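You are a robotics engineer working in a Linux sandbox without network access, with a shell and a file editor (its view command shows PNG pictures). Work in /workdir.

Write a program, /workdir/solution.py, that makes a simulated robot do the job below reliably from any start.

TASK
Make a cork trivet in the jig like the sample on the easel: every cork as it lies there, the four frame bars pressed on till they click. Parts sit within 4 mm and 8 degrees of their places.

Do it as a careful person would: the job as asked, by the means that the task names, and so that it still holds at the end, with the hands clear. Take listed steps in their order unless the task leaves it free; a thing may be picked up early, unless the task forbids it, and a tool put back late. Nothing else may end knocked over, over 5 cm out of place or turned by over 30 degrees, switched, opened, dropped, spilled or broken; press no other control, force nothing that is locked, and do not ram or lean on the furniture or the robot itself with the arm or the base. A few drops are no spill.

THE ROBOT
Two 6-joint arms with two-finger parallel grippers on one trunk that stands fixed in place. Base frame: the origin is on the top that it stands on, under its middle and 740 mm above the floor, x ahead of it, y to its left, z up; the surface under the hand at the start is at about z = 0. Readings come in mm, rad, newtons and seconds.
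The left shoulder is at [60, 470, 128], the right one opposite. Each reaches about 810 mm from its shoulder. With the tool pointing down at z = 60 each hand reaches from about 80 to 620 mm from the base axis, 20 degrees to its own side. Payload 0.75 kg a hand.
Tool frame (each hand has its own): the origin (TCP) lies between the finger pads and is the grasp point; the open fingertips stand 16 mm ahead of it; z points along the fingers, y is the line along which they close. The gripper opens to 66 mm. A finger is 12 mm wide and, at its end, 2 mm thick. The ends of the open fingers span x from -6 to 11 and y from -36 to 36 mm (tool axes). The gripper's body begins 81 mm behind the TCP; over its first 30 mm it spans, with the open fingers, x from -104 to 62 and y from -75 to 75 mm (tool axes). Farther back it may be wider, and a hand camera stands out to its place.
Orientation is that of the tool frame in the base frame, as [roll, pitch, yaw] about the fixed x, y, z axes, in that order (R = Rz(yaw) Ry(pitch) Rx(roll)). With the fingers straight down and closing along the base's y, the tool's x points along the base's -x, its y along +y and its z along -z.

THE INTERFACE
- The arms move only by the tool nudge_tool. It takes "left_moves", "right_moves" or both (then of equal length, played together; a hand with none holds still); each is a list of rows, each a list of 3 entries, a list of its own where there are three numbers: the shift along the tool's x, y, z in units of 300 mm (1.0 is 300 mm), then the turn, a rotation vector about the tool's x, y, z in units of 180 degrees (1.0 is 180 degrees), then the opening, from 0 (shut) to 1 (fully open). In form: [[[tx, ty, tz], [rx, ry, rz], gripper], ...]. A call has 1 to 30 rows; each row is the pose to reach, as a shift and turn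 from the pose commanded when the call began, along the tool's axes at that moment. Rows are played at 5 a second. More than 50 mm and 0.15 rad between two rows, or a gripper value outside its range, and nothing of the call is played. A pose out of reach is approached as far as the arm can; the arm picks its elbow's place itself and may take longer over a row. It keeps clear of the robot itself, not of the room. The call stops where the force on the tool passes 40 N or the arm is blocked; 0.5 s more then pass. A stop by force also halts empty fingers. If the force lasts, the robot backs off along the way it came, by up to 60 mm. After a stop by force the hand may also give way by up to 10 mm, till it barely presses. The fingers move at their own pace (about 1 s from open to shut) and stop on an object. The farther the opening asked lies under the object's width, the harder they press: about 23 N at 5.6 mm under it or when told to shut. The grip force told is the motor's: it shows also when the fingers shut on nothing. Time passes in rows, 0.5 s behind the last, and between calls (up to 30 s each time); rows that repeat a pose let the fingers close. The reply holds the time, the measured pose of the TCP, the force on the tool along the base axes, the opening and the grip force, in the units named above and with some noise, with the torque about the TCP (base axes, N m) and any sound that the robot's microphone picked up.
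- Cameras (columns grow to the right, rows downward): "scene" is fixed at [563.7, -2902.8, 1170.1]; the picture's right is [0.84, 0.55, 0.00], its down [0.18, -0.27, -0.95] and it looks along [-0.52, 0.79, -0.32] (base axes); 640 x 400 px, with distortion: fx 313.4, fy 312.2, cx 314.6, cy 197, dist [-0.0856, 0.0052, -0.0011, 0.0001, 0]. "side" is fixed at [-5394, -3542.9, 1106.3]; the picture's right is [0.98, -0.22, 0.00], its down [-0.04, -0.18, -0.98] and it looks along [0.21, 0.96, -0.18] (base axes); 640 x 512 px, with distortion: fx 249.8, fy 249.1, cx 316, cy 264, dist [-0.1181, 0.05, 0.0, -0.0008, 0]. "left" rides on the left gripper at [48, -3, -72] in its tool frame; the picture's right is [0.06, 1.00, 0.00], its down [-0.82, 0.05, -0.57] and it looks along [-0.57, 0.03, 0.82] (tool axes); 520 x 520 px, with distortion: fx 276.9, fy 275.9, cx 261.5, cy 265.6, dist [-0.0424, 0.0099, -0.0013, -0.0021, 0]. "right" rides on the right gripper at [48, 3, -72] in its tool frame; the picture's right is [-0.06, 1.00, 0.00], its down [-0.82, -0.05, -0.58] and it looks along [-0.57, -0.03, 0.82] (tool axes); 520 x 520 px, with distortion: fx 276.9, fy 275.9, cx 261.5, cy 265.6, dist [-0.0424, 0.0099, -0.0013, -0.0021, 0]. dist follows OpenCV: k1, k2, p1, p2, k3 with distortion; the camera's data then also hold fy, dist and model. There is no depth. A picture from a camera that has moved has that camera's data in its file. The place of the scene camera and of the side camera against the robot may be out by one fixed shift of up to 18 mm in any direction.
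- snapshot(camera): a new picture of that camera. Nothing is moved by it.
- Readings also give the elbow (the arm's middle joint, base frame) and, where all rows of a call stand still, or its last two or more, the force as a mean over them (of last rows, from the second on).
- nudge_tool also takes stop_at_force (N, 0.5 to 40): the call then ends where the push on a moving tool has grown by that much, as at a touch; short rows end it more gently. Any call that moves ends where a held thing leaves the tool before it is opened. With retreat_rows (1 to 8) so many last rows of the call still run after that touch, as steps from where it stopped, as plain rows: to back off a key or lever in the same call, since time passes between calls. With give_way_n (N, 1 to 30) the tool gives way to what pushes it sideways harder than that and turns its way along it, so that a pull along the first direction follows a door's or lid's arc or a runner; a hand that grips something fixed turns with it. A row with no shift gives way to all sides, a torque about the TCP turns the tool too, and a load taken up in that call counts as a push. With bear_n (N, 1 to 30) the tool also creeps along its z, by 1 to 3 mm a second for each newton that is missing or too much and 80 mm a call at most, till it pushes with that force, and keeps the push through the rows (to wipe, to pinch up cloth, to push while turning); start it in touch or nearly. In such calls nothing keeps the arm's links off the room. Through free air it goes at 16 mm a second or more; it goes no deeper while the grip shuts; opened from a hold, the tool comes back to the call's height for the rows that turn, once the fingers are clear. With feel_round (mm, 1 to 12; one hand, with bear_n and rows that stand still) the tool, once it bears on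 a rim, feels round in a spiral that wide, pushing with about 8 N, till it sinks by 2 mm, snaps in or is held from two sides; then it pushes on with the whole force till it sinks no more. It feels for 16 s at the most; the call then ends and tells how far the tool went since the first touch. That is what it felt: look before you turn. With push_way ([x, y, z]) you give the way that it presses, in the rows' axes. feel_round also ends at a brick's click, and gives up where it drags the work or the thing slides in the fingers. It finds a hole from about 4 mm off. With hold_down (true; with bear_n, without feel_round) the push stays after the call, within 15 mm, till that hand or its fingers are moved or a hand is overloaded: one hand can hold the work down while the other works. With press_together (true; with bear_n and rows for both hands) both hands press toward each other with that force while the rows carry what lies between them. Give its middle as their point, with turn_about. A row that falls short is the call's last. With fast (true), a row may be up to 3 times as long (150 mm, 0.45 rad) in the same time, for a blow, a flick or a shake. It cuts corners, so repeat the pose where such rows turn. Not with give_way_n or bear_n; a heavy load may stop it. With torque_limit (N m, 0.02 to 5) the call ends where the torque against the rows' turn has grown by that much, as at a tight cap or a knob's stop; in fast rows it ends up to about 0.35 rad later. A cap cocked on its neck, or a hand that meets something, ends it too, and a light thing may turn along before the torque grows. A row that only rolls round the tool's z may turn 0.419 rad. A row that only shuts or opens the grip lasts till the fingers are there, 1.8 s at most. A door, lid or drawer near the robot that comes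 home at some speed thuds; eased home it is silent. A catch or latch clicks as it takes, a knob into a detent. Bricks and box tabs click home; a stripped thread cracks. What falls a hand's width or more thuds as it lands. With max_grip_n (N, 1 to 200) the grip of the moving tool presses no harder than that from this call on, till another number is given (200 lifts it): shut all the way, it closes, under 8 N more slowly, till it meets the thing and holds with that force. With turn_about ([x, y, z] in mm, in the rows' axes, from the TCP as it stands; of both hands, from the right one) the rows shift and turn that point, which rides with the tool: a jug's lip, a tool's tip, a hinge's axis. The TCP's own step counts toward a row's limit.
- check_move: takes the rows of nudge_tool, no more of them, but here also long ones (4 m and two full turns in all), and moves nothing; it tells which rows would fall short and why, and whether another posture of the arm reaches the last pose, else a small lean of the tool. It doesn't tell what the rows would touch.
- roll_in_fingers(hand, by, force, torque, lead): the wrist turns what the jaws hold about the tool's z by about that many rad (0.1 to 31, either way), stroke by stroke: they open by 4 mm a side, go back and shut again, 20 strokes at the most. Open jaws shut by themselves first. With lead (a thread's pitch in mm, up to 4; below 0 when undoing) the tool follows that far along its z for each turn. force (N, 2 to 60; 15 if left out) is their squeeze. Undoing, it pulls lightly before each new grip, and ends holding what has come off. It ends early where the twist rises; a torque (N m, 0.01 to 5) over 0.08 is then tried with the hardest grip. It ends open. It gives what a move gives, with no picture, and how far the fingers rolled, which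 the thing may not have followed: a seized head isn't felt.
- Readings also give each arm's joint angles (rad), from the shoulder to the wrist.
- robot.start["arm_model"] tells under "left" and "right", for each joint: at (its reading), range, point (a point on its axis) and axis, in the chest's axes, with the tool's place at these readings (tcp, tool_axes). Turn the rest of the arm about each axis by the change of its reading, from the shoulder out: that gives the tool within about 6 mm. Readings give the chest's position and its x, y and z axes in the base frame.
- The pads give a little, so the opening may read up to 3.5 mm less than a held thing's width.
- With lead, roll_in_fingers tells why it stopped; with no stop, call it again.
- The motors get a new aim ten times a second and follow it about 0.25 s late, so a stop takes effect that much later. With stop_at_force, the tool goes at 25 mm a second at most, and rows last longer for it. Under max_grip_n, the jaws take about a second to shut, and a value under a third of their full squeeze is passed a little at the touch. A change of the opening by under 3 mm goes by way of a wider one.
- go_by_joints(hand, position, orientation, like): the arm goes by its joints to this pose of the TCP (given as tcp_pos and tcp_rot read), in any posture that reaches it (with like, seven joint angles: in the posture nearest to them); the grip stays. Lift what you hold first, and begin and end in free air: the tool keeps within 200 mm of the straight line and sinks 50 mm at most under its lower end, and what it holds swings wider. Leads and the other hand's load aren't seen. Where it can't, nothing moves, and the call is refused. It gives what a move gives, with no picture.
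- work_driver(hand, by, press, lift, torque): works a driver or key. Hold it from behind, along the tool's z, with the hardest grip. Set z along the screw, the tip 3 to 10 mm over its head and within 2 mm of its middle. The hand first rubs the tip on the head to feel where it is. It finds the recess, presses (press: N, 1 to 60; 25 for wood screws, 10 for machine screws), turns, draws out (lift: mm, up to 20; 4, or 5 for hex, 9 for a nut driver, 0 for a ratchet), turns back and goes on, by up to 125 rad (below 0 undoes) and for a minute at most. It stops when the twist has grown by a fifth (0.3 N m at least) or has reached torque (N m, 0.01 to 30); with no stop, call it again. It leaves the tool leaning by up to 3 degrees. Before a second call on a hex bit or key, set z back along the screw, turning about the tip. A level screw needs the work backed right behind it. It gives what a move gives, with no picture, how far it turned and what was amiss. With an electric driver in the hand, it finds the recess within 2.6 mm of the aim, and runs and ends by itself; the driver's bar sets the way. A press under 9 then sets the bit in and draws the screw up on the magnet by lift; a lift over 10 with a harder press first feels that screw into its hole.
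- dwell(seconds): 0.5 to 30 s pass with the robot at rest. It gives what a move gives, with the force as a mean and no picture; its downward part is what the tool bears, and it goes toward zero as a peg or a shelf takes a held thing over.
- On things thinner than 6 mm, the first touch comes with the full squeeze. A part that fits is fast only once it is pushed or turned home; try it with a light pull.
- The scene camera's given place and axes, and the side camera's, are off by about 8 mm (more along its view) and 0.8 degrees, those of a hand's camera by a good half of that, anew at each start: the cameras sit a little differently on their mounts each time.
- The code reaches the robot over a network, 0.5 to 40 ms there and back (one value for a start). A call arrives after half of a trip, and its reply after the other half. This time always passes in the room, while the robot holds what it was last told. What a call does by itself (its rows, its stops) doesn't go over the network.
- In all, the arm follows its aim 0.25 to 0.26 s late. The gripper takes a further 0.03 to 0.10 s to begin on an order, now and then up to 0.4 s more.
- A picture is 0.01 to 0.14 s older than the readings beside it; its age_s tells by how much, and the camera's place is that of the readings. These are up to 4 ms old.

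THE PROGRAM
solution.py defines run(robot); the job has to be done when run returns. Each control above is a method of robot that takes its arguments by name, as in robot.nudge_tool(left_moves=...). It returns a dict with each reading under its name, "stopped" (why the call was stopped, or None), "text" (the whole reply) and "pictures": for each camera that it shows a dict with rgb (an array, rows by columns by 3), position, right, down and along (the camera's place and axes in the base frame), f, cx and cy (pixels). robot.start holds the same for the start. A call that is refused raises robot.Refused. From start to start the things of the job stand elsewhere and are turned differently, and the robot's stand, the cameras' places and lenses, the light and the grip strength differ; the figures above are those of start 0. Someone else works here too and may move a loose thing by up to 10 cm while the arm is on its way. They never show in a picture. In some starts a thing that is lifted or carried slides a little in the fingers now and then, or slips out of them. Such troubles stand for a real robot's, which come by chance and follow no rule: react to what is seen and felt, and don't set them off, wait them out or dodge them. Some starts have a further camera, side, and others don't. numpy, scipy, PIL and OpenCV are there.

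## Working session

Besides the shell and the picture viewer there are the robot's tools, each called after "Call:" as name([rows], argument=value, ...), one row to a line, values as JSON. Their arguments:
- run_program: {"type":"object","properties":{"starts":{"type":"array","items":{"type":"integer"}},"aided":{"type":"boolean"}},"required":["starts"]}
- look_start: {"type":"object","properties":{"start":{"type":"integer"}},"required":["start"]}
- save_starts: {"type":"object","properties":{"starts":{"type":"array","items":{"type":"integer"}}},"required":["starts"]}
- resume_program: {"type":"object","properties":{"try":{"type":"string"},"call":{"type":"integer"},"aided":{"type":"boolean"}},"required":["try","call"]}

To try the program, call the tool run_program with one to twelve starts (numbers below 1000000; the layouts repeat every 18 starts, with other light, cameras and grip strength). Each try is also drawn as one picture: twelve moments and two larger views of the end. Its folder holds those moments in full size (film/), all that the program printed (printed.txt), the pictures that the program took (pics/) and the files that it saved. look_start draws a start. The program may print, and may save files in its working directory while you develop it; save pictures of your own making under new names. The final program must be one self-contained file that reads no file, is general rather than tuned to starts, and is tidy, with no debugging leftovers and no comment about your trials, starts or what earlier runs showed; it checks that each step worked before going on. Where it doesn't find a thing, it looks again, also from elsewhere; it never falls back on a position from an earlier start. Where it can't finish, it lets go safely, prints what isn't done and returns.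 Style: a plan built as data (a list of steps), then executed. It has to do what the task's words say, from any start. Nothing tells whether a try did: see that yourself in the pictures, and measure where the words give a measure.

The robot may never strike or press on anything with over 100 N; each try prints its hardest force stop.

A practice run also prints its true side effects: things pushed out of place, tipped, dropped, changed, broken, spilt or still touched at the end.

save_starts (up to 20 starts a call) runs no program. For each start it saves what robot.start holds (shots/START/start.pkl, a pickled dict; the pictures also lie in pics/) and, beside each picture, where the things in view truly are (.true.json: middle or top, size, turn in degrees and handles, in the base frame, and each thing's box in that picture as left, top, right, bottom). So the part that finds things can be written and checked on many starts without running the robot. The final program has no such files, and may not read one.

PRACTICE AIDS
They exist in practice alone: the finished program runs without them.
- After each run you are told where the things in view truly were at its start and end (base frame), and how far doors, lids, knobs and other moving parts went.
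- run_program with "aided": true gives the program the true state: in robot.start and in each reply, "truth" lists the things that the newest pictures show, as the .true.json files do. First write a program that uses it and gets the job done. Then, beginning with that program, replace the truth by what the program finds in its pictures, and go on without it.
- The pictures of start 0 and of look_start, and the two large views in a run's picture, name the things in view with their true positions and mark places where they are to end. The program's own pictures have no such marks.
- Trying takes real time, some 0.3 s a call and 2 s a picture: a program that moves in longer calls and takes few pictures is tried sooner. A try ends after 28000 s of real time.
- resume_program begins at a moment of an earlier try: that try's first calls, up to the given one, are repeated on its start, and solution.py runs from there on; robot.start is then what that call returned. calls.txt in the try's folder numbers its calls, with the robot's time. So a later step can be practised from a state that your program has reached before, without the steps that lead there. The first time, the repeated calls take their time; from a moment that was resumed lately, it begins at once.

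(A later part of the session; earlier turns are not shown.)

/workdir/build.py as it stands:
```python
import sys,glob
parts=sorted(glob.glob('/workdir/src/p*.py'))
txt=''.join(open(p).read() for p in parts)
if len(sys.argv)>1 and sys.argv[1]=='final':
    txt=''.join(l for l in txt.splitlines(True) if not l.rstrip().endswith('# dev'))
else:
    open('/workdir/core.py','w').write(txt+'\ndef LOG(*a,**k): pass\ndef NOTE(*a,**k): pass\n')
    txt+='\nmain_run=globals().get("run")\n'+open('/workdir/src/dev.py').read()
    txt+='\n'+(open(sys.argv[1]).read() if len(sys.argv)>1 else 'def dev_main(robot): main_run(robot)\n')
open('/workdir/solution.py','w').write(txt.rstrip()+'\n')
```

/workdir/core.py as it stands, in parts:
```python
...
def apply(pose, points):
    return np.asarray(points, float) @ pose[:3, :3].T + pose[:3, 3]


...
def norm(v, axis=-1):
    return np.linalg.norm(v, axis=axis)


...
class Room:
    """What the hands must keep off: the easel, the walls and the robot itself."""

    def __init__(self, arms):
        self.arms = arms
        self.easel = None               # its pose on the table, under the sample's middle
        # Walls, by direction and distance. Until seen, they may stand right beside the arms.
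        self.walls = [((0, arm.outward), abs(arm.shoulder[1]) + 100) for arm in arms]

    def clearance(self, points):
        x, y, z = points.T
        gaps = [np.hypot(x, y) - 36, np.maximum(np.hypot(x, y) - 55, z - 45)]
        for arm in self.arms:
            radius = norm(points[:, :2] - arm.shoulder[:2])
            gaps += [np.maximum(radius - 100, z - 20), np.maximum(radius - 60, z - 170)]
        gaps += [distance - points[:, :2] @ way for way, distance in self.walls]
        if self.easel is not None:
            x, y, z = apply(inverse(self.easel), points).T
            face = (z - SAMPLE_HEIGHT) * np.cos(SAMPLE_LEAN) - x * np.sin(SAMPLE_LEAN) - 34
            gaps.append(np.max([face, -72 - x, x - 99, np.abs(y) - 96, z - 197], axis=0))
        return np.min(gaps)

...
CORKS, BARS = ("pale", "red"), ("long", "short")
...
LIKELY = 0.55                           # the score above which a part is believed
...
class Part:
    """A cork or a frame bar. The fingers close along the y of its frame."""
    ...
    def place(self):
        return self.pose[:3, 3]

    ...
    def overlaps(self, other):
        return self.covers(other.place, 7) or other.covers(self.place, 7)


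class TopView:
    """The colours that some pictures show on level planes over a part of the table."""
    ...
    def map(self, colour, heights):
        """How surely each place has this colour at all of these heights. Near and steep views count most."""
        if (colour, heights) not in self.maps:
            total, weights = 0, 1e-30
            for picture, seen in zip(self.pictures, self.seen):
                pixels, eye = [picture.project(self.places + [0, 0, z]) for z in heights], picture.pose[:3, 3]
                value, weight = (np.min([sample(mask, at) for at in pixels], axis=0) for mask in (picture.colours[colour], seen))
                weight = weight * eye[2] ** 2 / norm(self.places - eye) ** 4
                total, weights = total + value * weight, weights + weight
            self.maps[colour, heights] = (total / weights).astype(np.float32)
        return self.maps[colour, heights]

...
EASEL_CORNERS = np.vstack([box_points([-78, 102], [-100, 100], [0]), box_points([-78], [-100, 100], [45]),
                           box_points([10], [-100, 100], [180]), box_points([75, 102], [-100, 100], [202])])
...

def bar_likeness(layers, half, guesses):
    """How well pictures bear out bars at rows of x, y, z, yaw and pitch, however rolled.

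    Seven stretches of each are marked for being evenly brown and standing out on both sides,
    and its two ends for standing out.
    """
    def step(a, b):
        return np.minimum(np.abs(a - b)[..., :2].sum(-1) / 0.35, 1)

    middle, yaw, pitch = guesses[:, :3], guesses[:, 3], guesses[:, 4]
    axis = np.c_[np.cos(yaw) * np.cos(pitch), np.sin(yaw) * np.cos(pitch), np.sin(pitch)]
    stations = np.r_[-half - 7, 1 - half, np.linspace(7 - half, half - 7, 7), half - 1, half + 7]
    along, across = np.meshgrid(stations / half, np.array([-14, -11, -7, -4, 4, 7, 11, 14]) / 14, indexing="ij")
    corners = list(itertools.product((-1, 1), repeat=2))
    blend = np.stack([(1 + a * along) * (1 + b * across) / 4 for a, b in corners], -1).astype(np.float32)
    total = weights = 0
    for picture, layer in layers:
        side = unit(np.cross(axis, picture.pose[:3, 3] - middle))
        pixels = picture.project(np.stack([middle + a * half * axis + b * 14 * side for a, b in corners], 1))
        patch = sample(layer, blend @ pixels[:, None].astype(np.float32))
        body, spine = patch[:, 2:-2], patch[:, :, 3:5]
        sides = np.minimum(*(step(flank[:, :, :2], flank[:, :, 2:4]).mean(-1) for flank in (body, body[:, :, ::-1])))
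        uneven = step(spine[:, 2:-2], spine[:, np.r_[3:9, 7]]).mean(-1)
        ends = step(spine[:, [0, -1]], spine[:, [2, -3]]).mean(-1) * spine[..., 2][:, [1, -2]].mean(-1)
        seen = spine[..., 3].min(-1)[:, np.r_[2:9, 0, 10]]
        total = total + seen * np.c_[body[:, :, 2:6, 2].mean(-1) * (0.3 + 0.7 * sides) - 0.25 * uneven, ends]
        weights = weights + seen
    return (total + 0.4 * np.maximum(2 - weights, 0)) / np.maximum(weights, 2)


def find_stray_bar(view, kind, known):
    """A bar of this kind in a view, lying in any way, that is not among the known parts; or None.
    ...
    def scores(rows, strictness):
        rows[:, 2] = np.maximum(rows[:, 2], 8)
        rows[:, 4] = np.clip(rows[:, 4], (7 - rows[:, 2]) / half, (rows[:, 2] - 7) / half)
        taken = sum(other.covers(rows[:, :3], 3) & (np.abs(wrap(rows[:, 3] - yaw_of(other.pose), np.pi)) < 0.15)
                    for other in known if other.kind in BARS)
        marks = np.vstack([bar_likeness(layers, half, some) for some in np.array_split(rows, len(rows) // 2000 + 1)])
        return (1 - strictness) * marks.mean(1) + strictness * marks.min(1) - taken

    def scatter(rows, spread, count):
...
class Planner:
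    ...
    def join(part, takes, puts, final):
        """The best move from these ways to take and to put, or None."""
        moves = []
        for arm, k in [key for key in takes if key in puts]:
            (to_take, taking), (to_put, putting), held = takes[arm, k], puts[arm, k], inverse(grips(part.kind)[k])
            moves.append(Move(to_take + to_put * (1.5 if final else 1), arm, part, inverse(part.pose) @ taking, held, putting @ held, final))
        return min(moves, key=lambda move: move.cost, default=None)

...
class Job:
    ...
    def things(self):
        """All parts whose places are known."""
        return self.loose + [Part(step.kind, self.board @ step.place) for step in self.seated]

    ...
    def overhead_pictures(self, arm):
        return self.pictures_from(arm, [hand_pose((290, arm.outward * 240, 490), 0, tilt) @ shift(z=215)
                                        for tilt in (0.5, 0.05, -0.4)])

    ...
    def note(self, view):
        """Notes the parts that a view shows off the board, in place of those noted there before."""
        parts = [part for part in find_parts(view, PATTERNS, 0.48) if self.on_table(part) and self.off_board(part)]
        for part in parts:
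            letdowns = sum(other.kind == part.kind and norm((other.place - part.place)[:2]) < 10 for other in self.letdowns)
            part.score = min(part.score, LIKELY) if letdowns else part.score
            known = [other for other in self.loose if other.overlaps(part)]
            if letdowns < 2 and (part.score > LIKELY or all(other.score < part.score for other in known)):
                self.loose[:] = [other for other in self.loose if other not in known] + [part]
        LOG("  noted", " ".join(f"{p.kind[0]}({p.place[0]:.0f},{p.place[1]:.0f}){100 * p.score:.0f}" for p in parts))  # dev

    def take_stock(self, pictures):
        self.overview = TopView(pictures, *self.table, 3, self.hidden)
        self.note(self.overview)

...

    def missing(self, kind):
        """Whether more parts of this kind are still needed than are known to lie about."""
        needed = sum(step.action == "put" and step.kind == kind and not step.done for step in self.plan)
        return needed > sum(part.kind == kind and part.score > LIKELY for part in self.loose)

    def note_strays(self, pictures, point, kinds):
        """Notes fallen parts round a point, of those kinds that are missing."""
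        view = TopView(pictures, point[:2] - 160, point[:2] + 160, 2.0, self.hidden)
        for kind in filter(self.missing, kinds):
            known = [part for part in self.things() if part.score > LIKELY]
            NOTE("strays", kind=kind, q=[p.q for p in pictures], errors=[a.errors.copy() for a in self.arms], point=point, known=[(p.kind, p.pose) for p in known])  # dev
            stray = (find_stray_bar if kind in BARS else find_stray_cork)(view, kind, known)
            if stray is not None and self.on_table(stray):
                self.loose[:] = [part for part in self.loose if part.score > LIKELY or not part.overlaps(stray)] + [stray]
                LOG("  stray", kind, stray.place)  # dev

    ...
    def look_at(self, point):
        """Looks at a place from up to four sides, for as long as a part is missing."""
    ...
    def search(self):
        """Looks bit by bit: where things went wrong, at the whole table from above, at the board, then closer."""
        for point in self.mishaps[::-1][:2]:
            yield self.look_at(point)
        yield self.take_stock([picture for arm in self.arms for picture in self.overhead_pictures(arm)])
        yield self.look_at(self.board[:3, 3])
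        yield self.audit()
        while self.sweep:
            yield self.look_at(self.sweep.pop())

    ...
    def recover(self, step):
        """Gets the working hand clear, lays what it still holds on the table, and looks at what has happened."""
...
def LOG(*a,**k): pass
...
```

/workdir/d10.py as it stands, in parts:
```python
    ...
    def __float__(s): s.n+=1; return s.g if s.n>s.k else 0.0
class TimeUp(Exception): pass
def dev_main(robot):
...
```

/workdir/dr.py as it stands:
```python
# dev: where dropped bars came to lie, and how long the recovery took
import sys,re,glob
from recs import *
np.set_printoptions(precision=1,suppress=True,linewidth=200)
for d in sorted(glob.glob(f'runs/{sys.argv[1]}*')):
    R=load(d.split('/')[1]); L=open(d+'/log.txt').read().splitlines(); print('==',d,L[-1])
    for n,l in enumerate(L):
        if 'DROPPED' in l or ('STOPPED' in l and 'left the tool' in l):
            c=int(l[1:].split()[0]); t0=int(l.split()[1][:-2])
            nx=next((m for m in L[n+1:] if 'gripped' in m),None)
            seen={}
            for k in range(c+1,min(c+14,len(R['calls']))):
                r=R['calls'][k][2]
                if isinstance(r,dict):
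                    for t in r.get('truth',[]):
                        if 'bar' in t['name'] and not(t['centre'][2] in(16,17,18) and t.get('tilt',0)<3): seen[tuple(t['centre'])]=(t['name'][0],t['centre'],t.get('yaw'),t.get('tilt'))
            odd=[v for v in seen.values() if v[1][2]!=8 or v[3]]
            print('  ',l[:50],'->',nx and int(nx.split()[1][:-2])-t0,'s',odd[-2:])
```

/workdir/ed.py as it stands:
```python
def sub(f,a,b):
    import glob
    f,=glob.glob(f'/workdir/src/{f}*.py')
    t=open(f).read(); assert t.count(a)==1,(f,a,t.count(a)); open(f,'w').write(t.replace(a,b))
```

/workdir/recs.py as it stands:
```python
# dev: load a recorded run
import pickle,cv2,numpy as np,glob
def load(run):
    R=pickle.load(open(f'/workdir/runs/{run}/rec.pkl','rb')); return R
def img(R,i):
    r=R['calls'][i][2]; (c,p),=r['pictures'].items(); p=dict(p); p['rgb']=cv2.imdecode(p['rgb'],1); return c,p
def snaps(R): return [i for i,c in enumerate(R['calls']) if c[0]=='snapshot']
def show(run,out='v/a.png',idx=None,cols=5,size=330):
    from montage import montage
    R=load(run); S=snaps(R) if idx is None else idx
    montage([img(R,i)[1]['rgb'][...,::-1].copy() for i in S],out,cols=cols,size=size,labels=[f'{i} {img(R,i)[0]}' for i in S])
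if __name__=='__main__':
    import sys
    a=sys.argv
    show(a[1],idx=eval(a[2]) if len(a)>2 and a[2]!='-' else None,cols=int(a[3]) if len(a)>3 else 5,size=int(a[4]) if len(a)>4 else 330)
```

View /workdir/v/a.png

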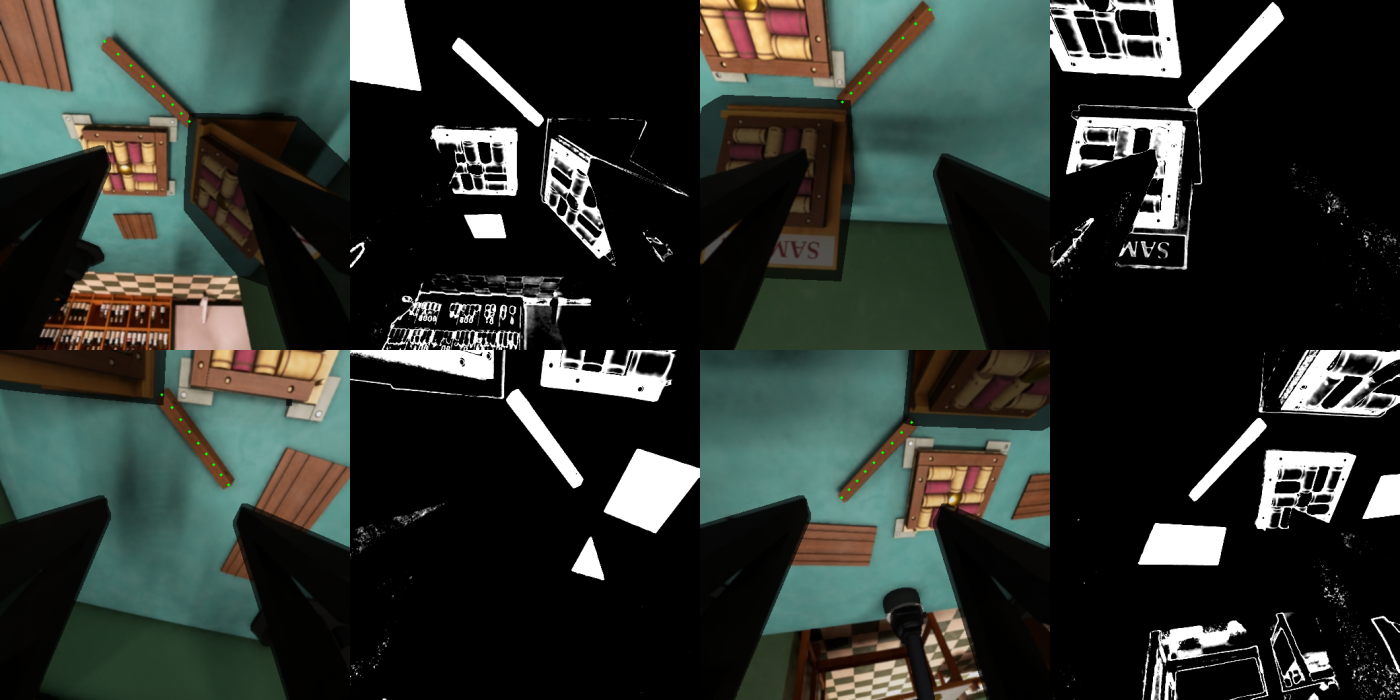

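```bash
cd /workdir; F='settle|  board|sits|measure [rpg]|noted $'; awk '/^\[434 /,0' runs/030_start210/log.txt | grep -E "stray|move|grab|grip|TROUBLE|STEP|tipping" | cut -c1-150 | head -32; echo;  awk '/^\[560 /,/^\[678 /' runs/030_start153/log.txt | grep -E "stray|move|grab|grip|TROUBLE|STEP|tipping|DROP" | cut -c1-150 | head -32;  awk '/^\[396 /,/^\[509 /' runs/030_start153/log.txt | grep -E "stray|move|grab|grip|TROUBLE|STEP|tipping|DROP" | cut -c1-150 | head -32
```

```text
[434 782s]   stray bar short 0.65 [210.8  190.62   9.84   1.25  -0.01]
[443 815s]   stray bar short 0.64 [225.59  68.08  25.65   0.18   0.25]
[466 871s]   stray bar short 0.74 [217.84 -94.84  24.73   2.77   0.29]
[483 920s]   stray bar short 0.71 [397.3  375.92   8.64   1.75   0.02]
[491 949s]   stray bar short 0.41 [357.48 373.46  30.27   2.33   0.13]
[502 988s]   stray bar short 0.69 [196.99 194.49  13.51   1.22   0.06]
[511 1024s]   stray bar short 0.66 [175.74 292.97   9.43   1.2    0.  ]
[520 1058s]   stray bar short 0.60 [405.35 348.45  27.58   1.51   0.33]
[529 1096s]   stray bar short 0.78 [209.96 -85.63  18.22   2.84   0.14]
[529 1096s]   stray short [209.96 -85.63  18.22]
[529 1096s]   move right 0.60 False [209.96 -85.63  18.22] 0.78
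[536 1122s]   grabbed 0.00 [-0.27 -0.72 -2.6 ]
[536 1122s] TROUBLE the fingers have not closed on the fallen bar
[546 1142s] STEP setting the right bar on its pegs short
[546 1142s]   move right 0.57 True [ 212.   -107.15    8.  ] 0.69
[553 1157s]   gripped 17.10 [-0.17  0.36 -0.55]

[560 955s] DROPPED long [ 28.23 250.92  56.68]
[560 955s] TROUBLE dropped
[563 958s] STEP setting the far bar on its pegs long
[563 958s]   move left 1.04 True [464.03 274.15   8.  ] 0.76
[565 964s]   move left 0.99 True [433.74 327.31   8.  ] 0.91
[567 971s]   move left 1.18 True [404.33 219.51   8.  ] 0.51
[578 1009s]   stray bar long 0.58 [259.75 269.27   8.82   1.21   0.  ]
[578 1009s]   move left 1.80 True [462.33 285.51   8.  ] 0.69
[589 1050s]   stray bar long 0.87 [462.43 278.57  20.81   2.99   0.16]
[589 1050s]   stray long [462.43 278.57  20.81]
[589 1050s]   move left 0.07 False [462.43 278.57  20.81] 0.87
[596 1072s]   grabbed 16.70 [ 0.26  0.07 -3.75]
[598 1076s] DROPPED long [112.33 233.34  74.38]
[598 1076s] TROUBLE dropped
[608 1104s]   stray bar long 0.68 [262.99 269.58   8.86   1.32  -0.01]
[616 1127s] STEP setting the far bar on its pegs long
[616 1127s]   move left 1.88 True [468.11 306.49   8.  ] 0.76
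[618 1132s]   move left 1.61 True [504.11 286.49   8.  ] 0.55
[620 1136s]   move left 0.96 True [500.11 288.49   8.  ] 0.55
[631 1169s]   stray bar long 0.49 [322.71 360.25  43.41   1.2    0.  ]
[631 1169s]   move left 1.65 True [432.11 328.49   8.  ] 0.63
[637 1186s]   gripped 16.90 [ 1.15 -0.07 -0.14]
[654 1213s] STEP setting the near bar on its pegs long
[656 1217s]   move left 0.14 True [494.11 320.49   8.  ] 0.90
[658 1222s]   move left 0.57 True [494.11 322.49   8.  ] 0.55
[669 1255s]   stray bar long 0.92 [493.05 321.81   8.65   2.42   0.01]
[669 1255s]   stray long [493.05 321.81   8.65]
[669 1255s]   move left 0.38 False [493.05 321.81   8.65] 0.92
[675 1276s]   grabbed 14.80 [ 0.41 -0.2  -2.9 ]
[676 1278s]   tipping True False
[678 1286s] DROPPED long [-166.21   35.86   49.69]
[396 606s] DROPPED short [-31.29  76.22  54.72]
[396 606s] TROUBLE dropped
[406 626s] STEP setting the left bar on its pegs short
[406 626s]   move left 1.06 True [322.33 165.51   8.  ] 0.91
[409 636s]   move right 0.09 False [ 275.   -428.75    8.  ] 0.78
[418 656s]   gripped 16.70 [-0.03  0.4  -0.93]
[428 670s]   move left 1.00 True [156.   8.   8.] 1.00
[435 684s]   gripped 16.90 [-0.14 -0.17 -1.09]
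[457 720s] STEP setting the right bar on its pegs short
[459 723s]   move left 0.30 True [322.33 165.51   8.  ] 0.88
[461 729s]   move left 1.00 True [322.33 167.51   8.  ] 0.55
[472 758s]   stray bar short 0.87 [321.08 165.97  11.58   0.05   0.01]
[472 758s]   stray short [321.08 165.97  11.58]
[472 758s]   move left 0.08 False [321.08 165.97  11.58] 0.87
[478 773s]   grabbed 15.30 [ 0.4   0.84 -2.19]
[479 775s]   tipping False False
[480 776s] TROUBLE the left arm fell short: stopped in row 4 (left hand): the held thing left the tool; the commanded pose is now the measured one
[491 803s]   stray bar short 0.88 [329.91 167.14  10.53   0.02  -0.  ]
[491 803s]   stray short [329.91 167.14  10.53]
[499 825s] STEP setting the right bar on its pegs short
[499 825s]   move left 0.08 False [329.91 167.14  10.53] 0.88
[506 842s]   grabbed 14.90 [-0.4  -0.03 -2.77]
[507 844s]   tipping True [372. 320.  11.]
[509 850s] DROPPED short [ 49.93 250.09  68.  ]
```

```bash
cd /workdir; cat > e1.py <<'EOF'
from ed import sub
sub('p7s','''def bar_likeness(layers, half, guesses):
    """How well pictures bear out bars at rows of x, y, z, yaw and pitch, however rolled.

    Seven stretches of each are marked for being evenly brown and standing out on both sides,
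    and its two ends for standing out.
    """''','''def bar_likeness(layers, half, guesses, strictness):
    """How well pictures bear out bars at rows of x, y, z, yaw and pitch, however rolled.

    Seven stretches of each are marked for being evenly brown and standing out on both sides,
    and its two ends for standing out. The stricter the marking, the more the worst mark counts.
    """''')
sub('p7s','''    return (total + 0.4 * np.maximum(2 - weights, 0)) / np.maximum(weights, 2)
''','''    wary, trusting = ((total + unseen * np.maximum(2 - weights, 0)) / np.maximum(weights, 2) for unseen in (0.4, 0.7))
    return (1 - strictness) * wary.mean(1) + strictness * trusting.min(1)
''')
sub('p7s','''        marks = np.vstack([bar_likeness(layers, half, some) for some in np.array_split(rows, len(rows) // 2000 + 1)])
        return (1 - strictness) * marks.mean(1) + strictness * marks.min(1) - taken
''','''        batches = np.array_split(rows, len(rows) // 2000 + 1)
        return np.concatenate([bar_likeness(layers, half, batch, strictness) for batch in batches]) - taken
''')
sub('p6','''            total, weights = 0, 1e-30
''','''            total, weights = np.zeros(self.places.shape[:2]), 1e-30
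''')
sub('p5','''    """What the hands must keep off: the easel, the walls and the robot itself."""''',
'''    """What the arms must keep off: the easel, the walls, the robot itself and whatever is behind it."""''')
sub('p5','''        gaps = [np.hypot(x, y) - 36, np.maximum''','''        gaps = [x + 105, np.hypot(x, y) - 36, np.maximum''')
sub('p9','''            known = [other for other in self.loose if other.overlaps(part)]
            if letdowns < 2 and (part.score > LIKELY or all(other.score < part.score for other in known)):
                self.loose[:] = [other for other in self.loose if other not in known] + [part]
''','''            known = [other for other in self.loose if other.overlaps(part)]
            rivals = [other for other in known if other.kind != part.kind or other.rough or part.score <= LIKELY]
            if letdowns < 2 and all(other.score < part.score for other in rivals):
                part.score = max(other.score for other in known + [part])
                self.loose[:] = [other for other in self.loose if other not in known] + [part]
''')
sub('p9','''    def missing(self, kind):
        """Whether more parts of this kind are still needed than are known to lie about."""
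        needed = sum(step.action == "put" and step.kind == kind and not step.done for step in self.plan)
        return needed > sum(part.kind == kind and part.score > LIKELY for part in self.loose)
''','''    def needed(self, kind):
        return sum(step.action == "put" and step.kind == kind and not step.done for step in self.plan)

    def likely(self, kind):
        """The parts of this kind that seem to lie about, the surest first."""
        return sorted((part for part in self.loose if part.kind == kind and part.score > LIKELY), key=lambda part: -part.score)

    def missing(self, kind):
        return self.needed(kind) > len(self.likely(kind))

    def surplus(self):
        """Bars that seem to lie about though all of their kind are accounted for: fallen ones look longer or shorter."""
        return [part for kind in BARS for part in self.likely(kind)[self.needed(kind):]]
''')
sub('p9','''        for kind in filter(self.missing, kinds):
            known = [part for part in self.things() if part.score > LIKELY]
''','''        for kind in filter(self.missing, kinds if len(pictures) > 1 else ()):
            known = [part for part in self.things() if part.score > LIKELY and part not in self.surplus()]
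''')
sub('p9','''                self.loose[:] = [part for part in self.loose if part.score > LIKELY or not part.overlaps(stray)] + [stray]
''','''                self.loose[:] = [part for part in self.loose if part in known or not part.overlaps(stray)] + [stray]
''')
sub('p9','''        """Looks bit by bit: where things went wrong, at the whole table from above, at the board, then closer."""
        for point in self.mishaps[::-1][:2]:
            yield self.look_at(point)
        yield self.take_stock([picture for arm in self.arms for picture in self.overhead_pictures(arm)])
''','''        """Looks bit by bit: where things went wrong, at the whole table, at odd things, at the board, then closer."""
        for point in self.mishaps[::-1][:2]:
            yield self.look_at(point)
        yield self.take_stock([picture for arm in self.arms for picture in self.overhead_pictures(arm)])
        for part in self.surplus()[:3]:
            yield self.look_at(part.place)
''')
EOF
python e1.py; python build.py; cat > z2.py <<'EOF'
from off2 import *
from core import *
import core,glob,sys,time
from multiprocessing import Pool
last=[]
core.LOG=lambda *a: last.append(a)
def one(f):
    e=pickle.load(open(f,'rb')); t=e['truth']; known=[Part(k,q) for k,q in e['known']]; hid=apply(e['easel'],EASEL_CORNERS)
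    for p in e['pics']: p.rgb=p.rgb.astype(np.float32)
    if 'strays' in f: known=[p for p in known if p.kind==e['kind'] or abs(p.place[2]-16)<0.5 or (p.kind=='long' and p.place[0]>350)]
    v=TopView(e['pics'],e['point'][:2]-160,e['point'][:2]+160,2,hid); t0=time.time(); find_stray_bar(v,e['kind'],known); dt=time.time()-t0; sc,g=last[-1][2:]
    if t and norm(g[:3]-t['centre'])<12: return f'+{sc:.2f}'
    s=f"{t['centre']} t{t['tilt']}" if t else ''
    return f"{f.split('/')[1][4:-4]} {e['kind'][0]} {sc:.2f} {g[:3].round().astype(int)} {s}" if sc>0.68 or t else f'({sc:.2f})'
if __name__=='__main__':
    with Pool(2) as P:
        R=P.map(one,sorted(glob.glob(sys.argv[1])))
    print('\n'.join(r for r in R if r[0] not in '(+')); print(*sorted(r for r in R if r[0] in '(+'))
EOF
OMP_NUM_THREADS=1 python z2.py 'strays/*.pkl'; OMP_NUM_THREADS=1 python z2.py 'fallen/*.pkl'
```

```text
start115_339 s 0.89 [302   1  13] 
start115_459 l 0.87 [382 385  12] [449.0, 497.0, 8.0] t0
start153_589 l 0.87 [462 279  21] [429.0, 329.0, 8.0] t0
start153_814 l 0.61 [260 260  17] [155.0, 57.0, 9.0] t90
start191_630 l 0.70 [225 171  18] 
start210_340 s 0.91 [213 -96  12] 
start210_382 s 0.91 [214 -98  11] 
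start210_483 s 0.77 [397 376   9] 
start210_502 s 0.70 [175 332  11] 
start210_529 s 0.86 [213 -92  13] 
(0.52) (0.52) (0.53) (0.54) (0.55) (0.55) (0.56) (0.57) (0.57) (0.57) (0.57) (0.57) (0.57) (0.58) (0.58) (0.60) (0.61) (0.62) (0.62) (0.62) (0.63) (0.65) (0.65) (0.65) (0.65) (0.66) (0.67) (0.67) +0.68 +0.69 +0.72 +0.76 +0.77 +0.81 +0.82 +0.82 +0.83 +0.86 +0.86 +0.87 +0.88 +0.88 +0.89 +0.92 +0.92 +0.92 +0.92 +0.95
0 l 0.95 [277 181   9] [289.0, 180.0, 8.0] t180
1 l 0.88 [306 283  18] [318.0, 278.0, 17.0] t96
 s 0.87 [288 165   9] 
 s 0.90 [190  66  10] 
 l 0.94 [225 -26   9] 
+0.71 +0.80 +0.81 +0.81 +0.83 +0.83 +0.83 +0.83 +0.84 +0.85 +0.85 +0.87 +0.87 +0.87 +0.87 +0.87 +0.87 +0.87 +0.88 +0.89 +0.89 +0.89 +0.89 +0.89 +0.90 +0.90 +0.90 +0.90 +0.91 +0.91 +0.92 +0.92 +0.94 +0.94
```

```bash
cd /workdir; cat > e1.py <<'EOF'
from ed import sub
sub('p9','''            except Trouble as trouble:
                print(f"Trouble with {step.name}: {trouble}.")
                LOG("TROUBLE", trouble)  # dev
                for _ in range(3):
                    with suppress(Trouble):
                        self.recover(step)
                        break
''','''            except Exception as trouble:
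                print(f"Trouble with {step.name}: {trouble}.")
                LOG("TROUBLE", trouble if isinstance(trouble, Trouble) else __import__("traceback").format_exc()[-900:])  # dev
                for _ in range(3):
                    with suppress(Exception):
                        self.recover(step)
                        break
                    LOG("TROUBLE in recovery")  # dev
''')
EOF
python e1.py; sed -i 's/class TimeUp(Exception)/class TimeUp(BaseException)/' d10.py; python build.py d10.py
```

```text
(no output)
```

Call:
run_program(starts=[115,153,191,210,229,248], aided=true)

```text
start 115: the program ran to its end; ended at 980 s after 595 calls; force stops 0; side effects: none; picture: runs/031_start115/film.png
truly, at the start (base frame, mm): pale cork middle [307.0, 308.0, 18.0], turned 8.0 degrees; red cork middle [346.0, -203.0, 18.0], turned -21.0 degrees; pale cork middle [298.0, 371.0, 18.0], turned 8.0 degrees; pale cork middle [289.0, 435.0, 18.0], turned 8.0 degrees; red cork middle [369.0, -144.0, 18.0], turned -21.0 degrees; pale cork middle [280.0, 498.0, 18.0], turned 8.0 degrees; pale cork middle [251.0, 300.0, 18.0], turned 8.0 degrees; red cork middle [293.0, -183.0, 18.0], turned -21.0 degrees; pale cork middle [242.0, 363.0, 18.0], turned 8.0 degrees; pale cork middle [233.0, 427.0, 18.0], turned 8.0 degrees; red cork middle [316.0, -124.0, 18.0], turned -21.0 degrees; pale cork middle [224.0, 490.0, 18.0], turned 8.0 degrees; gold capped cork middle [441.0, -186.0, 14.0], turned -145.0 degrees; long frame bar middle [423.0, 400.0, 8.0], turned -112.0 degrees; long frame bar middle [588.0, 373.0, 8.0], turned 155.0 degrees; short frame bar middle [515.0, -179.0, 8.0], turned 180.0 degrees
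truly, at the end (base frame, mm): pale cork middle [367.0, 136.0, 20.0], turned 0.0 degrees; red cork middle [358.0, 77.0, 20.0], turned 90.0 degrees; pale cork middle [358.0, 52.0, 20.0], turned -90.0 degrees; pale cork middle [319.0, 137.0, 20.0], turned -180.0 degrees; red cork middle [285.0, 122.0, 20.0], turned 90.0 degrees; pale cork middle [322.0, 63.0, 20.0], turned -180.0 degrees; pale cork middle [285.0, 146.0, 20.0], turned 89.0 degrees; red cork middle [298.0, 63.0, 20.0], turned 0.0 degrees; pale cork middle [274.0, 63.0, 20.0], turned 0.0 degrees; pale cork middle [284.0, 97.0, 20.0], turned -90.0 degrees; red cork middle [343.0, 136.0, 20.0], turned 0.0 degrees; pale cork middle [358.0, 100.0, 20.0], turned -90.0 degrees; gold capped cork middle [320.0, 100.0, 22.0], turned 51.0 degrees; long frame bar middle [390.0, 99.0, 16.0], turned 90.0 degrees; long frame bar middle [252.0, 99.0, 16.0], turned -90.0 degrees; short frame bar middle [321.0, 30.0, 16.0], turned -90.0 degrees
Trouble with setting the left bar on its pegs: dropped.
Trouble with setting the right bar on its pegs: dropped.
Trouble with setting the right bar on its pegs: dropped.
Trouble with setting the near bar on its pegs: dropped.
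The trivet is finished.

start 153: the program ran to its end; ended at 1590 s after 748 calls; force stops 0; side effects: none; picture: runs/031_start153/film.png
truly, at the start (base frame, mm): pale cork middle [242.0, 219.0, 18.0], turned -16.0 degrees; red cork middle [312.0, -214.0, 18.0], turned -9.0 degrees; pale cork middle [277.0, 342.0, 18.0], turned -16.0 degrees; red cork middle [322.0, -151.0, 18.0], turned -9.0 degrees; pale cork middle [294.0, 404.0, 18.0], turned -16.0 degrees; red cork middle [257.0, -205.0, 18.0], turned -9.0 degrees; red cork middle [267.0, -142.0, 18.0], turned -9.0 degrees; gold capped cork middle [465.0, -70.0, 14.0], turned 34.0 degrees; long frame bar middle [430.0, 329.0, 8.0], turned -85.0 degrees; long frame bar middle [569.0, 235.0, 8.0], turned 168.0 degrees; short frame bar middle [271.0, -427.0, 8.0], turned -102.0 degrees; short frame bar middle [554.0, -162.0, 8.0], turned 90.0 degrees; trivet board middle [320.0, 50.0, 12.0], turned -90.0 degrees; cork rest middle [242.0, 319.0, 5.0], turned -106.0 degrees; sample trivet middle [520.0, 63.0, 98.0], turned -88.0 degrees; cork rest middle [290.0, -178.0, 5.0], turned -99.0 degrees
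truly, at the end (base frame, mm): red cork middle [357.0, 28.0, 20.0], turned 90.0 degrees; pale cork middle [322.0, 13.0, 20.0], turned 0.0 degrees; pale cork middle [357.0, 3.0, 20.0], turned -90.0 degrees; pale cork middle [357.0, 51.0, 20.0], turned -90.0 degrees; long frame bar middle [388.0, 50.0, 17.0], turned -90.0 degrees; long frame bar middle [425.0, 47.0, 12.0], turned 89.0 degrees; short frame bar middle [319.0, -19.0, 17.0], turned 90.0 degrees; cork rest middle [237.0, 323.0, 5.0], turned -106.0 degrees; cork rest middle [287.0, -181.0, 5.0], turned -99.0 degrees; trivet board middle [319.0, 50.0, 12.0], turned -90.0 degrees; sample trivet middle [520.0, 63.0, 98.0], turned -88.0 degrees
Trouble with setting the left bar on its pegs: dropped.
Trouble with setting the right bar on its pegs: dropped.
Trouble with setting the right bar on its pegs: dropped.
Trouble with setting the far bar on its pegs: dropped.
Trouble with setting the far bar on its pegs: the left arm fell short: stopped in row 8 (left hand): the held thing left the tool; the commanded pose is now the measured one.
Trouble with setting the far bar on its pegs: dropped.
time up

start 191: the program ran to its end; ended at 942 s after 586 calls; force stops 0; side effects: none; picture: runs/031_start191/film.png
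truly, at the start (base frame, mm): red cork middle [342.0, -320.0, 18.0], turned 4.0 degrees; red cork middle [337.0, -256.0, 18.0], turned 4.0 degrees; pale cork middle [262.0, 303.0, 18.0], turned -8.0 degrees; red cork middle [286.0, -324.0, 18.0], turned 4.0 degrees; red cork middle [281.0, -260.0, 18.0], turned 4.0 degrees; gold capped cork middle [612.0, -315.0, 14.0], turned 61.0 degrees; long frame bar middle [405.0, 261.0, 8.0], turned -103.0 degrees; long frame bar middle [469.0, 278.0, 8.0], turned 90.0 degrees; short frame bar middle [403.0, -405.0, 8.0], turned -9.0 degrees; short frame bar middle [541.0, -242.0, 8.0], turned -14.0 degrees; trivet board middle [320.0, -50.0, 12.0], turned -90.0 degrees; cork rest middle [312.0, -290.0, 5.0], turned -86.0 degrees; cork rest middle [222.0, 212.0, 5.0], turned -98.0 degrees; sample trivet middle [529.0, -48.0, 98.0], turned -89.0 degrees
truly, at the end (base frame, mm): pale cork middle [367.0, -13.0, 20.0], turned 0.0 degrees; red cork middle [358.0, -73.0, 20.0], turned -90.0 degrees; pale cork middle [274.0, -87.0, 20.0], turned 0.0 degrees; pale cork middle [318.0, -14.0, 20.0], turned 0.0 degrees; red cork middle [343.0, -14.0, 20.0], turned 0.0 degrees; pale cork middle [323.0, -86.0, 20.0], turned 180.0 degrees; pale cork middle [283.0, -4.0, 20.0], turned 90.0 degrees; red cork middle [299.0, -87.0, 20.0], turned 180.0 degrees; pale cork middle [358.0, -98.0, 20.0], turned -90.0 degrees; pale cork middle [283.0, -52.0, 20.0], turned -90.0 degrees; red cork middle [283.0, -27.0, 20.0], turned -90.0 degrees; pale cork middle [358.0, -48.0, 20.0], turned -90.0 degrees; gold capped cork middle [322.0, -49.0, 22.0], turned 72.0 degrees; long frame bar middle [390.0, -50.0, 16.0], turned -90.0 degrees;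 long frame bar middle [252.0, -50.0, 16.0], turned -90.0 degrees; short frame bar middle [321.0, -119.0, 16.0], turned -90.0 degrees
Trouble with setting the left bar on its pegs: dropped.
Trouble with setting the right bar on its pegs: dropped.
Trouble with setting the far bar on its pegs: dropped.
The trivet is finished.

start 210: the program ran to its end; ended at 1108 s after 645 calls; force stops 0; side effects: none; picture: runs/031_start210/film.png
truly, at the start (base frame, mm): pale cork middle [197.0, 156.0, 18.0], turned -20.0 degrees; pale cork middle [220.0, 216.0, 18.0], turned -20.0 degrees; pale cork middle [242.0, 276.0, 18.0], turned -20.0 degrees; pale cork middle [145.0, 176.0, 18.0], turned -20.0 degrees; pale cork middle [167.0, 236.0, 18.0], turned -20.0 degrees; pale cork middle [190.0, 296.0, 18.0], turned -20.0 degrees; gold capped cork middle [82.0, -339.0, 14.0], turned -137.0 degrees; long frame bar middle [398.0, 186.0, 8.0], turned 6.0 degrees; long frame bar middle [407.0, 363.0, 8.0], turned 94.0 degrees; short frame bar middle [358.0, -204.0, 8.0], turned 110.0 degrees; short frame bar middle [284.0, -359.0, 8.0], turned 113.0 degrees; sample trivet middle [445.0, -7.0, 98.0], turned -101.0 degrees; trivet board middle [220.0, 0.0, 12.0], turned -90.0 degrees; cork rest middle [176.0, -197.0, 5.0], turned -112.0 degrees; cork rest middle [205.0, 256.0, 5.0], turned -110.0 degrees
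truly, at the end (base frame, mm): pale cork middle [267.0, 38.0, 20.0], turned 0.0 degrees; red cork middle [258.0, -22.0, 20.0], turned -90.0 degrees; pale cork middle [174.0, -36.0, 20.0], turned 0.0 degrees; pale cork middle [218.0, 38.0, 20.0], turned 0.0 degrees; red cork middle [184.0, 23.0, 20.0], turned 90.0 degrees; pale cork middle [223.0, -35.0, 20.0], turned -180.0 degrees; pale cork middle [184.0, 47.0, 20.0], turned 90.0 degrees; red cork middle [198.0, -36.0, 20.0], turned 0.0 degrees; pale cork middle [258.0, -47.0, 20.0], turned -90.0 degrees; pale cork middle [184.0, -1.0, 20.0], turned -90.0 degrees; red cork middle [243.0, 38.0, 20.0], turned 180.0 degrees; pale cork middle [258.0, 2.0, 20.0], turned -90.0 degrees; gold capped cork middle [220.0, 1.0, 22.0], turned -90.0 degrees; long frame bar middle [290.0, 1.0, 16.0], turned -90.0 degrees; long frame bar middle [152.0, 1.0, 16.0], turned 90.0 degrees; short frame bar middle [221.0, 70.0, 16.0], turned 90.0 degrees
Trouble with setting the right bar on its pegs: dropped.
Trouble with setting the right bar on its pegs: the fingers have not closed on the fallen bar.
Trouble with setting the far bar on its pegs: dropped.
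Trouble with setting the far bar on its pegs: dropped.
Trouble with setting the near bar on its pegs: dropped.
Trouble with setting the near bar on its pegs: dropped.
The trivet is finished.

start 229: the program ran to its end; ended at 1031 s after 608 calls; force stops 0; side effects: none; picture: runs/031_start229/film.png
truly, at the start (base frame, mm): pale cork middle [293.0, 234.0, 18.0], turned -11.0 degrees; red cork middle [408.0, -238.0, 18.0], turned 21.0 degrees; pale cork middle [305.0, 297.0, 18.0], turned -11.0 degrees; pale cork middle [318.0, 359.0, 18.0], turned -11.0 degrees; red cork middle [385.0, -178.0, 18.0], turned 21.0 degrees; pale cork middle [330.0, 422.0, 18.0], turned -11.0 degrees; pale cork middle [238.0, 245.0, 18.0], turned -11.0 degrees; red cork middle [355.0, -257.0, 18.0], turned 21.0 degrees; pale cork middle [250.0, 307.0, 18.0], turned -11.0 degrees; pale cork middle [263.0, 370.0, 18.0], turned -11.0 degrees; red cork middle [333.0, -197.0, 18.0], turned 21.0 degrees; pale cork middle [275.0, 433.0, 18.0], turned -11.0 degrees; gold capped cork middle [491.0, -158.0, 14.0], turned 60.0 degrees; long frame bar middle [469.0, 230.0, 8.0], turned -56.0 degrees; long frame bar middle [603.0, 350.0, 8.0], turned 15.0 degrees; short frame bar middle [295.0, -352.0, 8.0], turned -118.0 degrees
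truly, at the end (base frame, mm): pale cork middle [368.0, 86.0, 20.0], turned 0.0 degrees; red cork middle [298.0, 12.0, 20.0], turned 0.0 degrees; pale cork middle [274.0, 12.0, 20.0], turned 0.0 degrees; pale cork middle [319.0, 85.0, 20.0], turned 0.0 degrees; red cork middle [344.0, 86.0, 20.0], turned 180.0 degrees; pale cork middle [323.0, 12.0, 20.0], turned 180.0 degrees; pale cork middle [285.0, 96.0, 20.0], turned 90.0 degrees; red cork middle [359.0, 26.0, 20.0], turned 90.0 degrees; pale cork middle [359.0, 2.0, 20.0], turned -90.0 degrees; pale cork middle [285.0, 48.0, 20.0], turned -90.0 degrees; red cork middle [285.0, 71.0, 20.0], turned 90.0 degrees; pale cork middle [359.0, 52.0, 20.0], turned -90.0 degrees; gold capped cork middle [321.0, 49.0, 22.0], turned 46.0 degrees; long frame bar middle [390.0, 49.0, 16.0], turned 90.0 degrees; long frame bar middle [252.0, 49.0, 16.0], turned 90.0 degrees; short frame bar middle [321.0, -20.0, 16.0], turned 90.0 degrees
Trouble with setting the left bar on its pegs: dropped.
Trouble with setting the far bar on its pegs: dropped.
Trouble with setting the far bar on its pegs: dropped.
Trouble with setting the near bar on its pegs: dropped.
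Trouble with setting the near bar on its pegs: the part is not where it was.
Trouble with setting the near bar on its pegs: the part is not where it was.
The trivet is finished.

start 248: the program ran to its end; ended at 957 s after 589 calls; force stops 0; side effects: none; picture: runs/031_start248/film.png
truly, at the start (base frame, mm): pale cork middle [345.0, 151.0, 18.0], turned 4.0 degrees; red cork middle [243.0, -284.0, 18.0], turned -16.0 degrees; pale cork middle [341.0, 215.0, 18.0], turned 4.0 degrees; pale cork middle [336.0, 279.0, 18.0], turned 4.0 degrees; red cork middle [261.0, -222.0, 18.0], turned -16.0 degrees; pale cork middle [332.0, 343.0, 18.0], turned 4.0 degrees; pale cork middle [290.0, 147.0, 18.0], turned 4.0 degrees; red cork middle [189.0, -268.0, 18.0], turned -16.0 degrees; pale cork middle [285.0, 211.0, 18.0], turned 4.0 degrees; pale cork middle [280.0, 275.0, 18.0], turned 4.0 degrees; red cork middle [207.0, -207.0, 18.0], turned -16.0 degrees; pale cork middle [276.0, 339.0, 18.0], turned 4.0 degrees; gold capped cork middle [369.0, -161.0, 14.0], turned -41.0 degrees; long frame bar middle [413.0, 225.0, 8.0], turned -86.0 degrees; long frame bar middle [622.0, 214.0, 8.0], turned 136.0 degrees; short frame bar middle [399.0, -413.0, 8.0], turned -39.0 degrees
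truly, at the end (base frame, mm): pale cork middle [368.0, 37.0, 20.0], turned 0.0 degrees; red cork middle [298.0, -36.0, 20.0], turned 180.0 degrees; pale cork middle [358.0, -46.0, 20.0], turned -90.0 degrees; pale cork middle [284.0, -1.0, 20.0], turned 90.0 degrees; red cork middle [343.0, 37.0, 20.0], turned 0.0 degrees; pale cork middle [358.0, 2.0, 20.0], turned -90.0 degrees; pale cork middle [284.0, 48.0, 20.0], turned 90.0 degrees; red cork middle [358.0, -22.0, 20.0], turned 90.0 degrees; pale cork middle [274.0, -36.0, 20.0], turned 180.0 degrees; pale cork middle [319.0, 37.0, 20.0], turned 0.0 degrees; red cork middle [284.0, 23.0, 20.0], turned 90.0 degrees; pale cork middle [323.0, -36.0, 20.0], turned 0.0 degrees; gold capped cork middle [322.0, 2.0, 22.0], turned -56.0 degrees; long frame bar middle [390.0, 1.0, 16.0], turned -90.0 degrees; long frame bar middle [252.0, 1.0, 16.0], turned -90.0 degrees; short frame bar middle [321.0, -68.0, 16.0], turned 90.0 degrees
Trouble with setting the left bar on its pegs: dropped.
Trouble with setting the near bar on its pegs: dropped.
Trouble with setting the near bar on its pegs: dropped.
The trivet is finished.
```

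```bash
cd /workdir; python dr.py 031 | cut -c1-170; tac runs/031_start153/log.txt | sed '/DROPPED/q' | tac | grep -E "stray|move|grab|grip|TROUBLE|STEP|tipping|DROP|audit" | cut -c1-150 | head -32; grep -E "stray|move|grab|grip|TROUBLE|STEP|tipping|DROP" runs/031_start210/log.txt | sed -n '/DROPPED/,$p' | head -12
```

```text
== runs/031_start115 [594 980s] real 1175.18 cpu 88.37
   [332 497s] DROPPED short [-126.02 -115.28   82.46] -> 30 s []
   [387 580s] DROPPED short [ 33.45 -69.91  33.95] -> 154 s [('s', [350.0, -37.0, 17.0], 173.0, 89), ('s', [350.0, -36.0, 9.0], -37.0, 90)]
   [454 740s] DROPPED short [ 13.66 -85.17  59.86] -> 33 s [('s', [226.0, -56.0, 8.0], -60.0, 180)]
   [523 862s] DROPPED long [ 66.81 146.6   62.19] -> 31 s [('s', [320.0, 30.0, 17.0], -90.0, 180)]
== runs/031_start153 [747 1590s] real 1966.90 cpu 368.06
   [332 484s] DROPPED short [-165.43  -71.55   22.92] -> 34 s []
   [380 568s] DROPPED short [  73.25 -241.59   62.3 ] -> 28 s []
   [397 603s] DROPPED short [  39.15 -197.87   60.04] -> 12 s [('s', [320.0, -20.0, 65.0], 90.0, 0), ('s', [320.0, -2.0, 59.0], 90.0, 0)]
   [438 669s] DROPPED long [75.56 28.33 54.63] -> 58 s [('l', [425.0, 47.0, 12.0], 89.0, 123)]
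   [465 731s] STOPPED stopped in row 8 (left hand): t -> 62 s [('l', [425.0, 47.0, 12.0], 89.0, 123)]
   [493 796s] DROPPED long [ 88.18 263.79  53.15] -> 66 s [('l', [425.0, 47.0, 12.0], 89.0, 123)]
== runs/031_start191 [585 942s] real 1128.42 cpu 76.34
   [349 512s] DROPPED short [-30.89  50.88  58.55] -> 34 s [('s', [316.0, 55.0, 11.0], 100.0, 177)]
   [403 607s] DROPPED short [ 31.93 -69.55  36.82] -> 110 s [('s', [322.0, -134.0, 16.0], -90.0, 100), ('s', [320.0, 18.0, 17.0], 90.0, 180)]
   [482 764s] DROPPED long [ 97.32 115.68  83.69] -> 34 s [('s', [320.0, 19.0, 17.0], 90.0, 180)]
== runs/031_start210 [644 1108s] real 1313.22 cpu 126.29
   [335 486s] DROPPED short [ 30.56 -76.14  56.25] -> 162 s []
   [442 711s] DROPPED long [68.75 30.46 37.27] -> 171 s [('l', [294.0, 0.0, 28.0], 92.0, 26)]
   [469 778s] DROPPED long [ 75.97 -64.79  75.93] -> 104 s [('l', [296.0, 0.0, 26.0], 94.0, 26)]
   [547 938s] DROPPED long [110.44 143.03  59.64] -> 35 s []
   [571 982s] DROPPED long [-49.96 -32.18  57.9 ] -> 40 s [('l', [112.0, -5.0, 8.0], 90.0, 180)]
== runs/031_start229 [607 1031s] real 1256.43 cpu 110.79
   [326 486s] DROPPED short [-144.57  -49.63   55.92] -> 107 s []
   [431 686s] DROPPED long [75.24 31.05 55.34] -> 169 s [('l', [405.0, 50.0, 16.0], -91.0, 98)]
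   [457 753s] DROPPED long [86.61 26.99 62.59] -> 102 s [('l', [400.0, 49.0, 22.0], -98.0, 29)]
   [529 896s] DROPPED long [254.03 292.84  57.26] -> 44 s []
== runs/031_start248 [588 957s] real 1154.85 cpu 94.02
   [328 471s] DROPPED short [-32.07  74.63  31.13] -> 107 s []
   [455 703s] DROPPED long [185.09 233.36  82.81] -> 13 s [('l', [252.0, -1.0, 65.0], -90.0, 1), ('l', [269.0, -1.0, 59.0], -90.0, 1)]
   [472 729s] DROPPED long [-75.28 -28.62  36.99] -> 141 s [('l', [204.0, 0.0, 9.0], -86.0, 90)]
[493 796s] DROPPED long [ 88.18 263.79  53.15]
[493 796s] TROUBLE dropped
[504 827s]   stray bar long 0.65 [257.24 281.53   8.65   1.31  -0.  ]
[512 849s]   audit 15 0
[512 849s] STEP setting the far bar on its pegs long
[512 849s]   move left 2.05 True [412.29 283.14   8.  ] 0.90
[518 862s]   gripped 16.90 [ 0.39  0.46 -0.74]
[535 888s] STEP setting the near bar on its pegs long
[535 888s]   move left 0.13 True [354.29 385.14   8.  ] 0.50
[546 919s]   stray bar long 0.65 [223.53 371.43   9.48   1.28   0.02]
[555 951s]   stray bar long 0.65 [284.08 330.03  19.16   1.24   0.13]
[578 1007s]   stray bar long 0.62 [226.19 278.26  43.34   1.29  -0.  ]
[586 1029s]   audit 16 0
[597 1078s]   stray bar long 0.56 [186.18 411.35  28.52   0.53   0.07]
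[606 1110s]   stray bar long 0.52 [461.15 723.01  16.29   2.09   0.06]
[615 1140s]   stray bar long 0.70 [245.58 275.02  23.68   1.11  -0.19]
[624 1172s]   stray bar long 0.68 [215.94 332.83  12.8    1.27   0.02]
[633 1204s]   stray bar long 0.56 [525.15 159.09   9.25   2.9    0.  ]
[642 1242s]   stray bar long 0.56 [-94.72 -29.22  48.05   2.91   0.37]
[651 1274s]   stray bar long 0.72 [423.45  45.3    8.71   1.59   0.  ]
[651 1274s]   move right 24.00 False [422.57  44.71   8.  ] 0.55
[664 1322s]   stray bar long 0.74 [423.67  50.02   8.86   1.59  -0.  ]
[664 1322s]   move right 24.34 False [422.57  48.71   8.  ] 0.53
[675 1363s]   stray bar long 0.75 [423.65  49.76   8.88   1.59  -0.01]
[675 1363s]   stray long [423.65  49.76   8.88]
[675 1363s]   move none [423.65  49.76   8.88] 0.75
[684 1397s]   stray bar long 0.74 [423.69  49.6    8.86   1.59  -0.01]
[684 1397s]   stray long [423.69  49.6    8.86]
[684 1397s]   move none [423.69  49.6    8.86] 0.74
[693 1430s]   stray bar long 0.73 [423.78  50.02   8.91   1.59  -0.01]
[702 1462s]   stray bar long 0.72 [423.83  50.12   8.93   1.58  -0.01]
[726 1522s]   stray bar long 0.63 [205.33 259.53  28.42   1.52  -0.26]
[335 486s] DROPPED short [ 30.56 -76.14  56.25]
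[335 486s] TROUBLE dropped
[345 514s]   stray bar short 0.91 [215.92 -84.91  16.04   3.17   0.  ]
[345 514s]   stray short [215.92 -84.91  16.04]
[353 537s] STEP setting the right bar on its pegs short
[353 537s]   move right 0.40 False [215.92 -84.91  16.04] 0.91
[359 549s]   grabbed 0.00 [0.1  5.23 6.88]
[359 549s] TROUBLE the fingers have not closed on the fallen bar
[369 578s]   stray bar short 0.90 [216.91 -86.78  16.77   3.16  -0.  ]
[369 578s]   stray short [216.91 -86.78  16.77]
[377 601s] STEP setting the right bar on its pegs short
[377 601s]   move right 0.43 False [216.91 -86.78  16.77] 0.90
```

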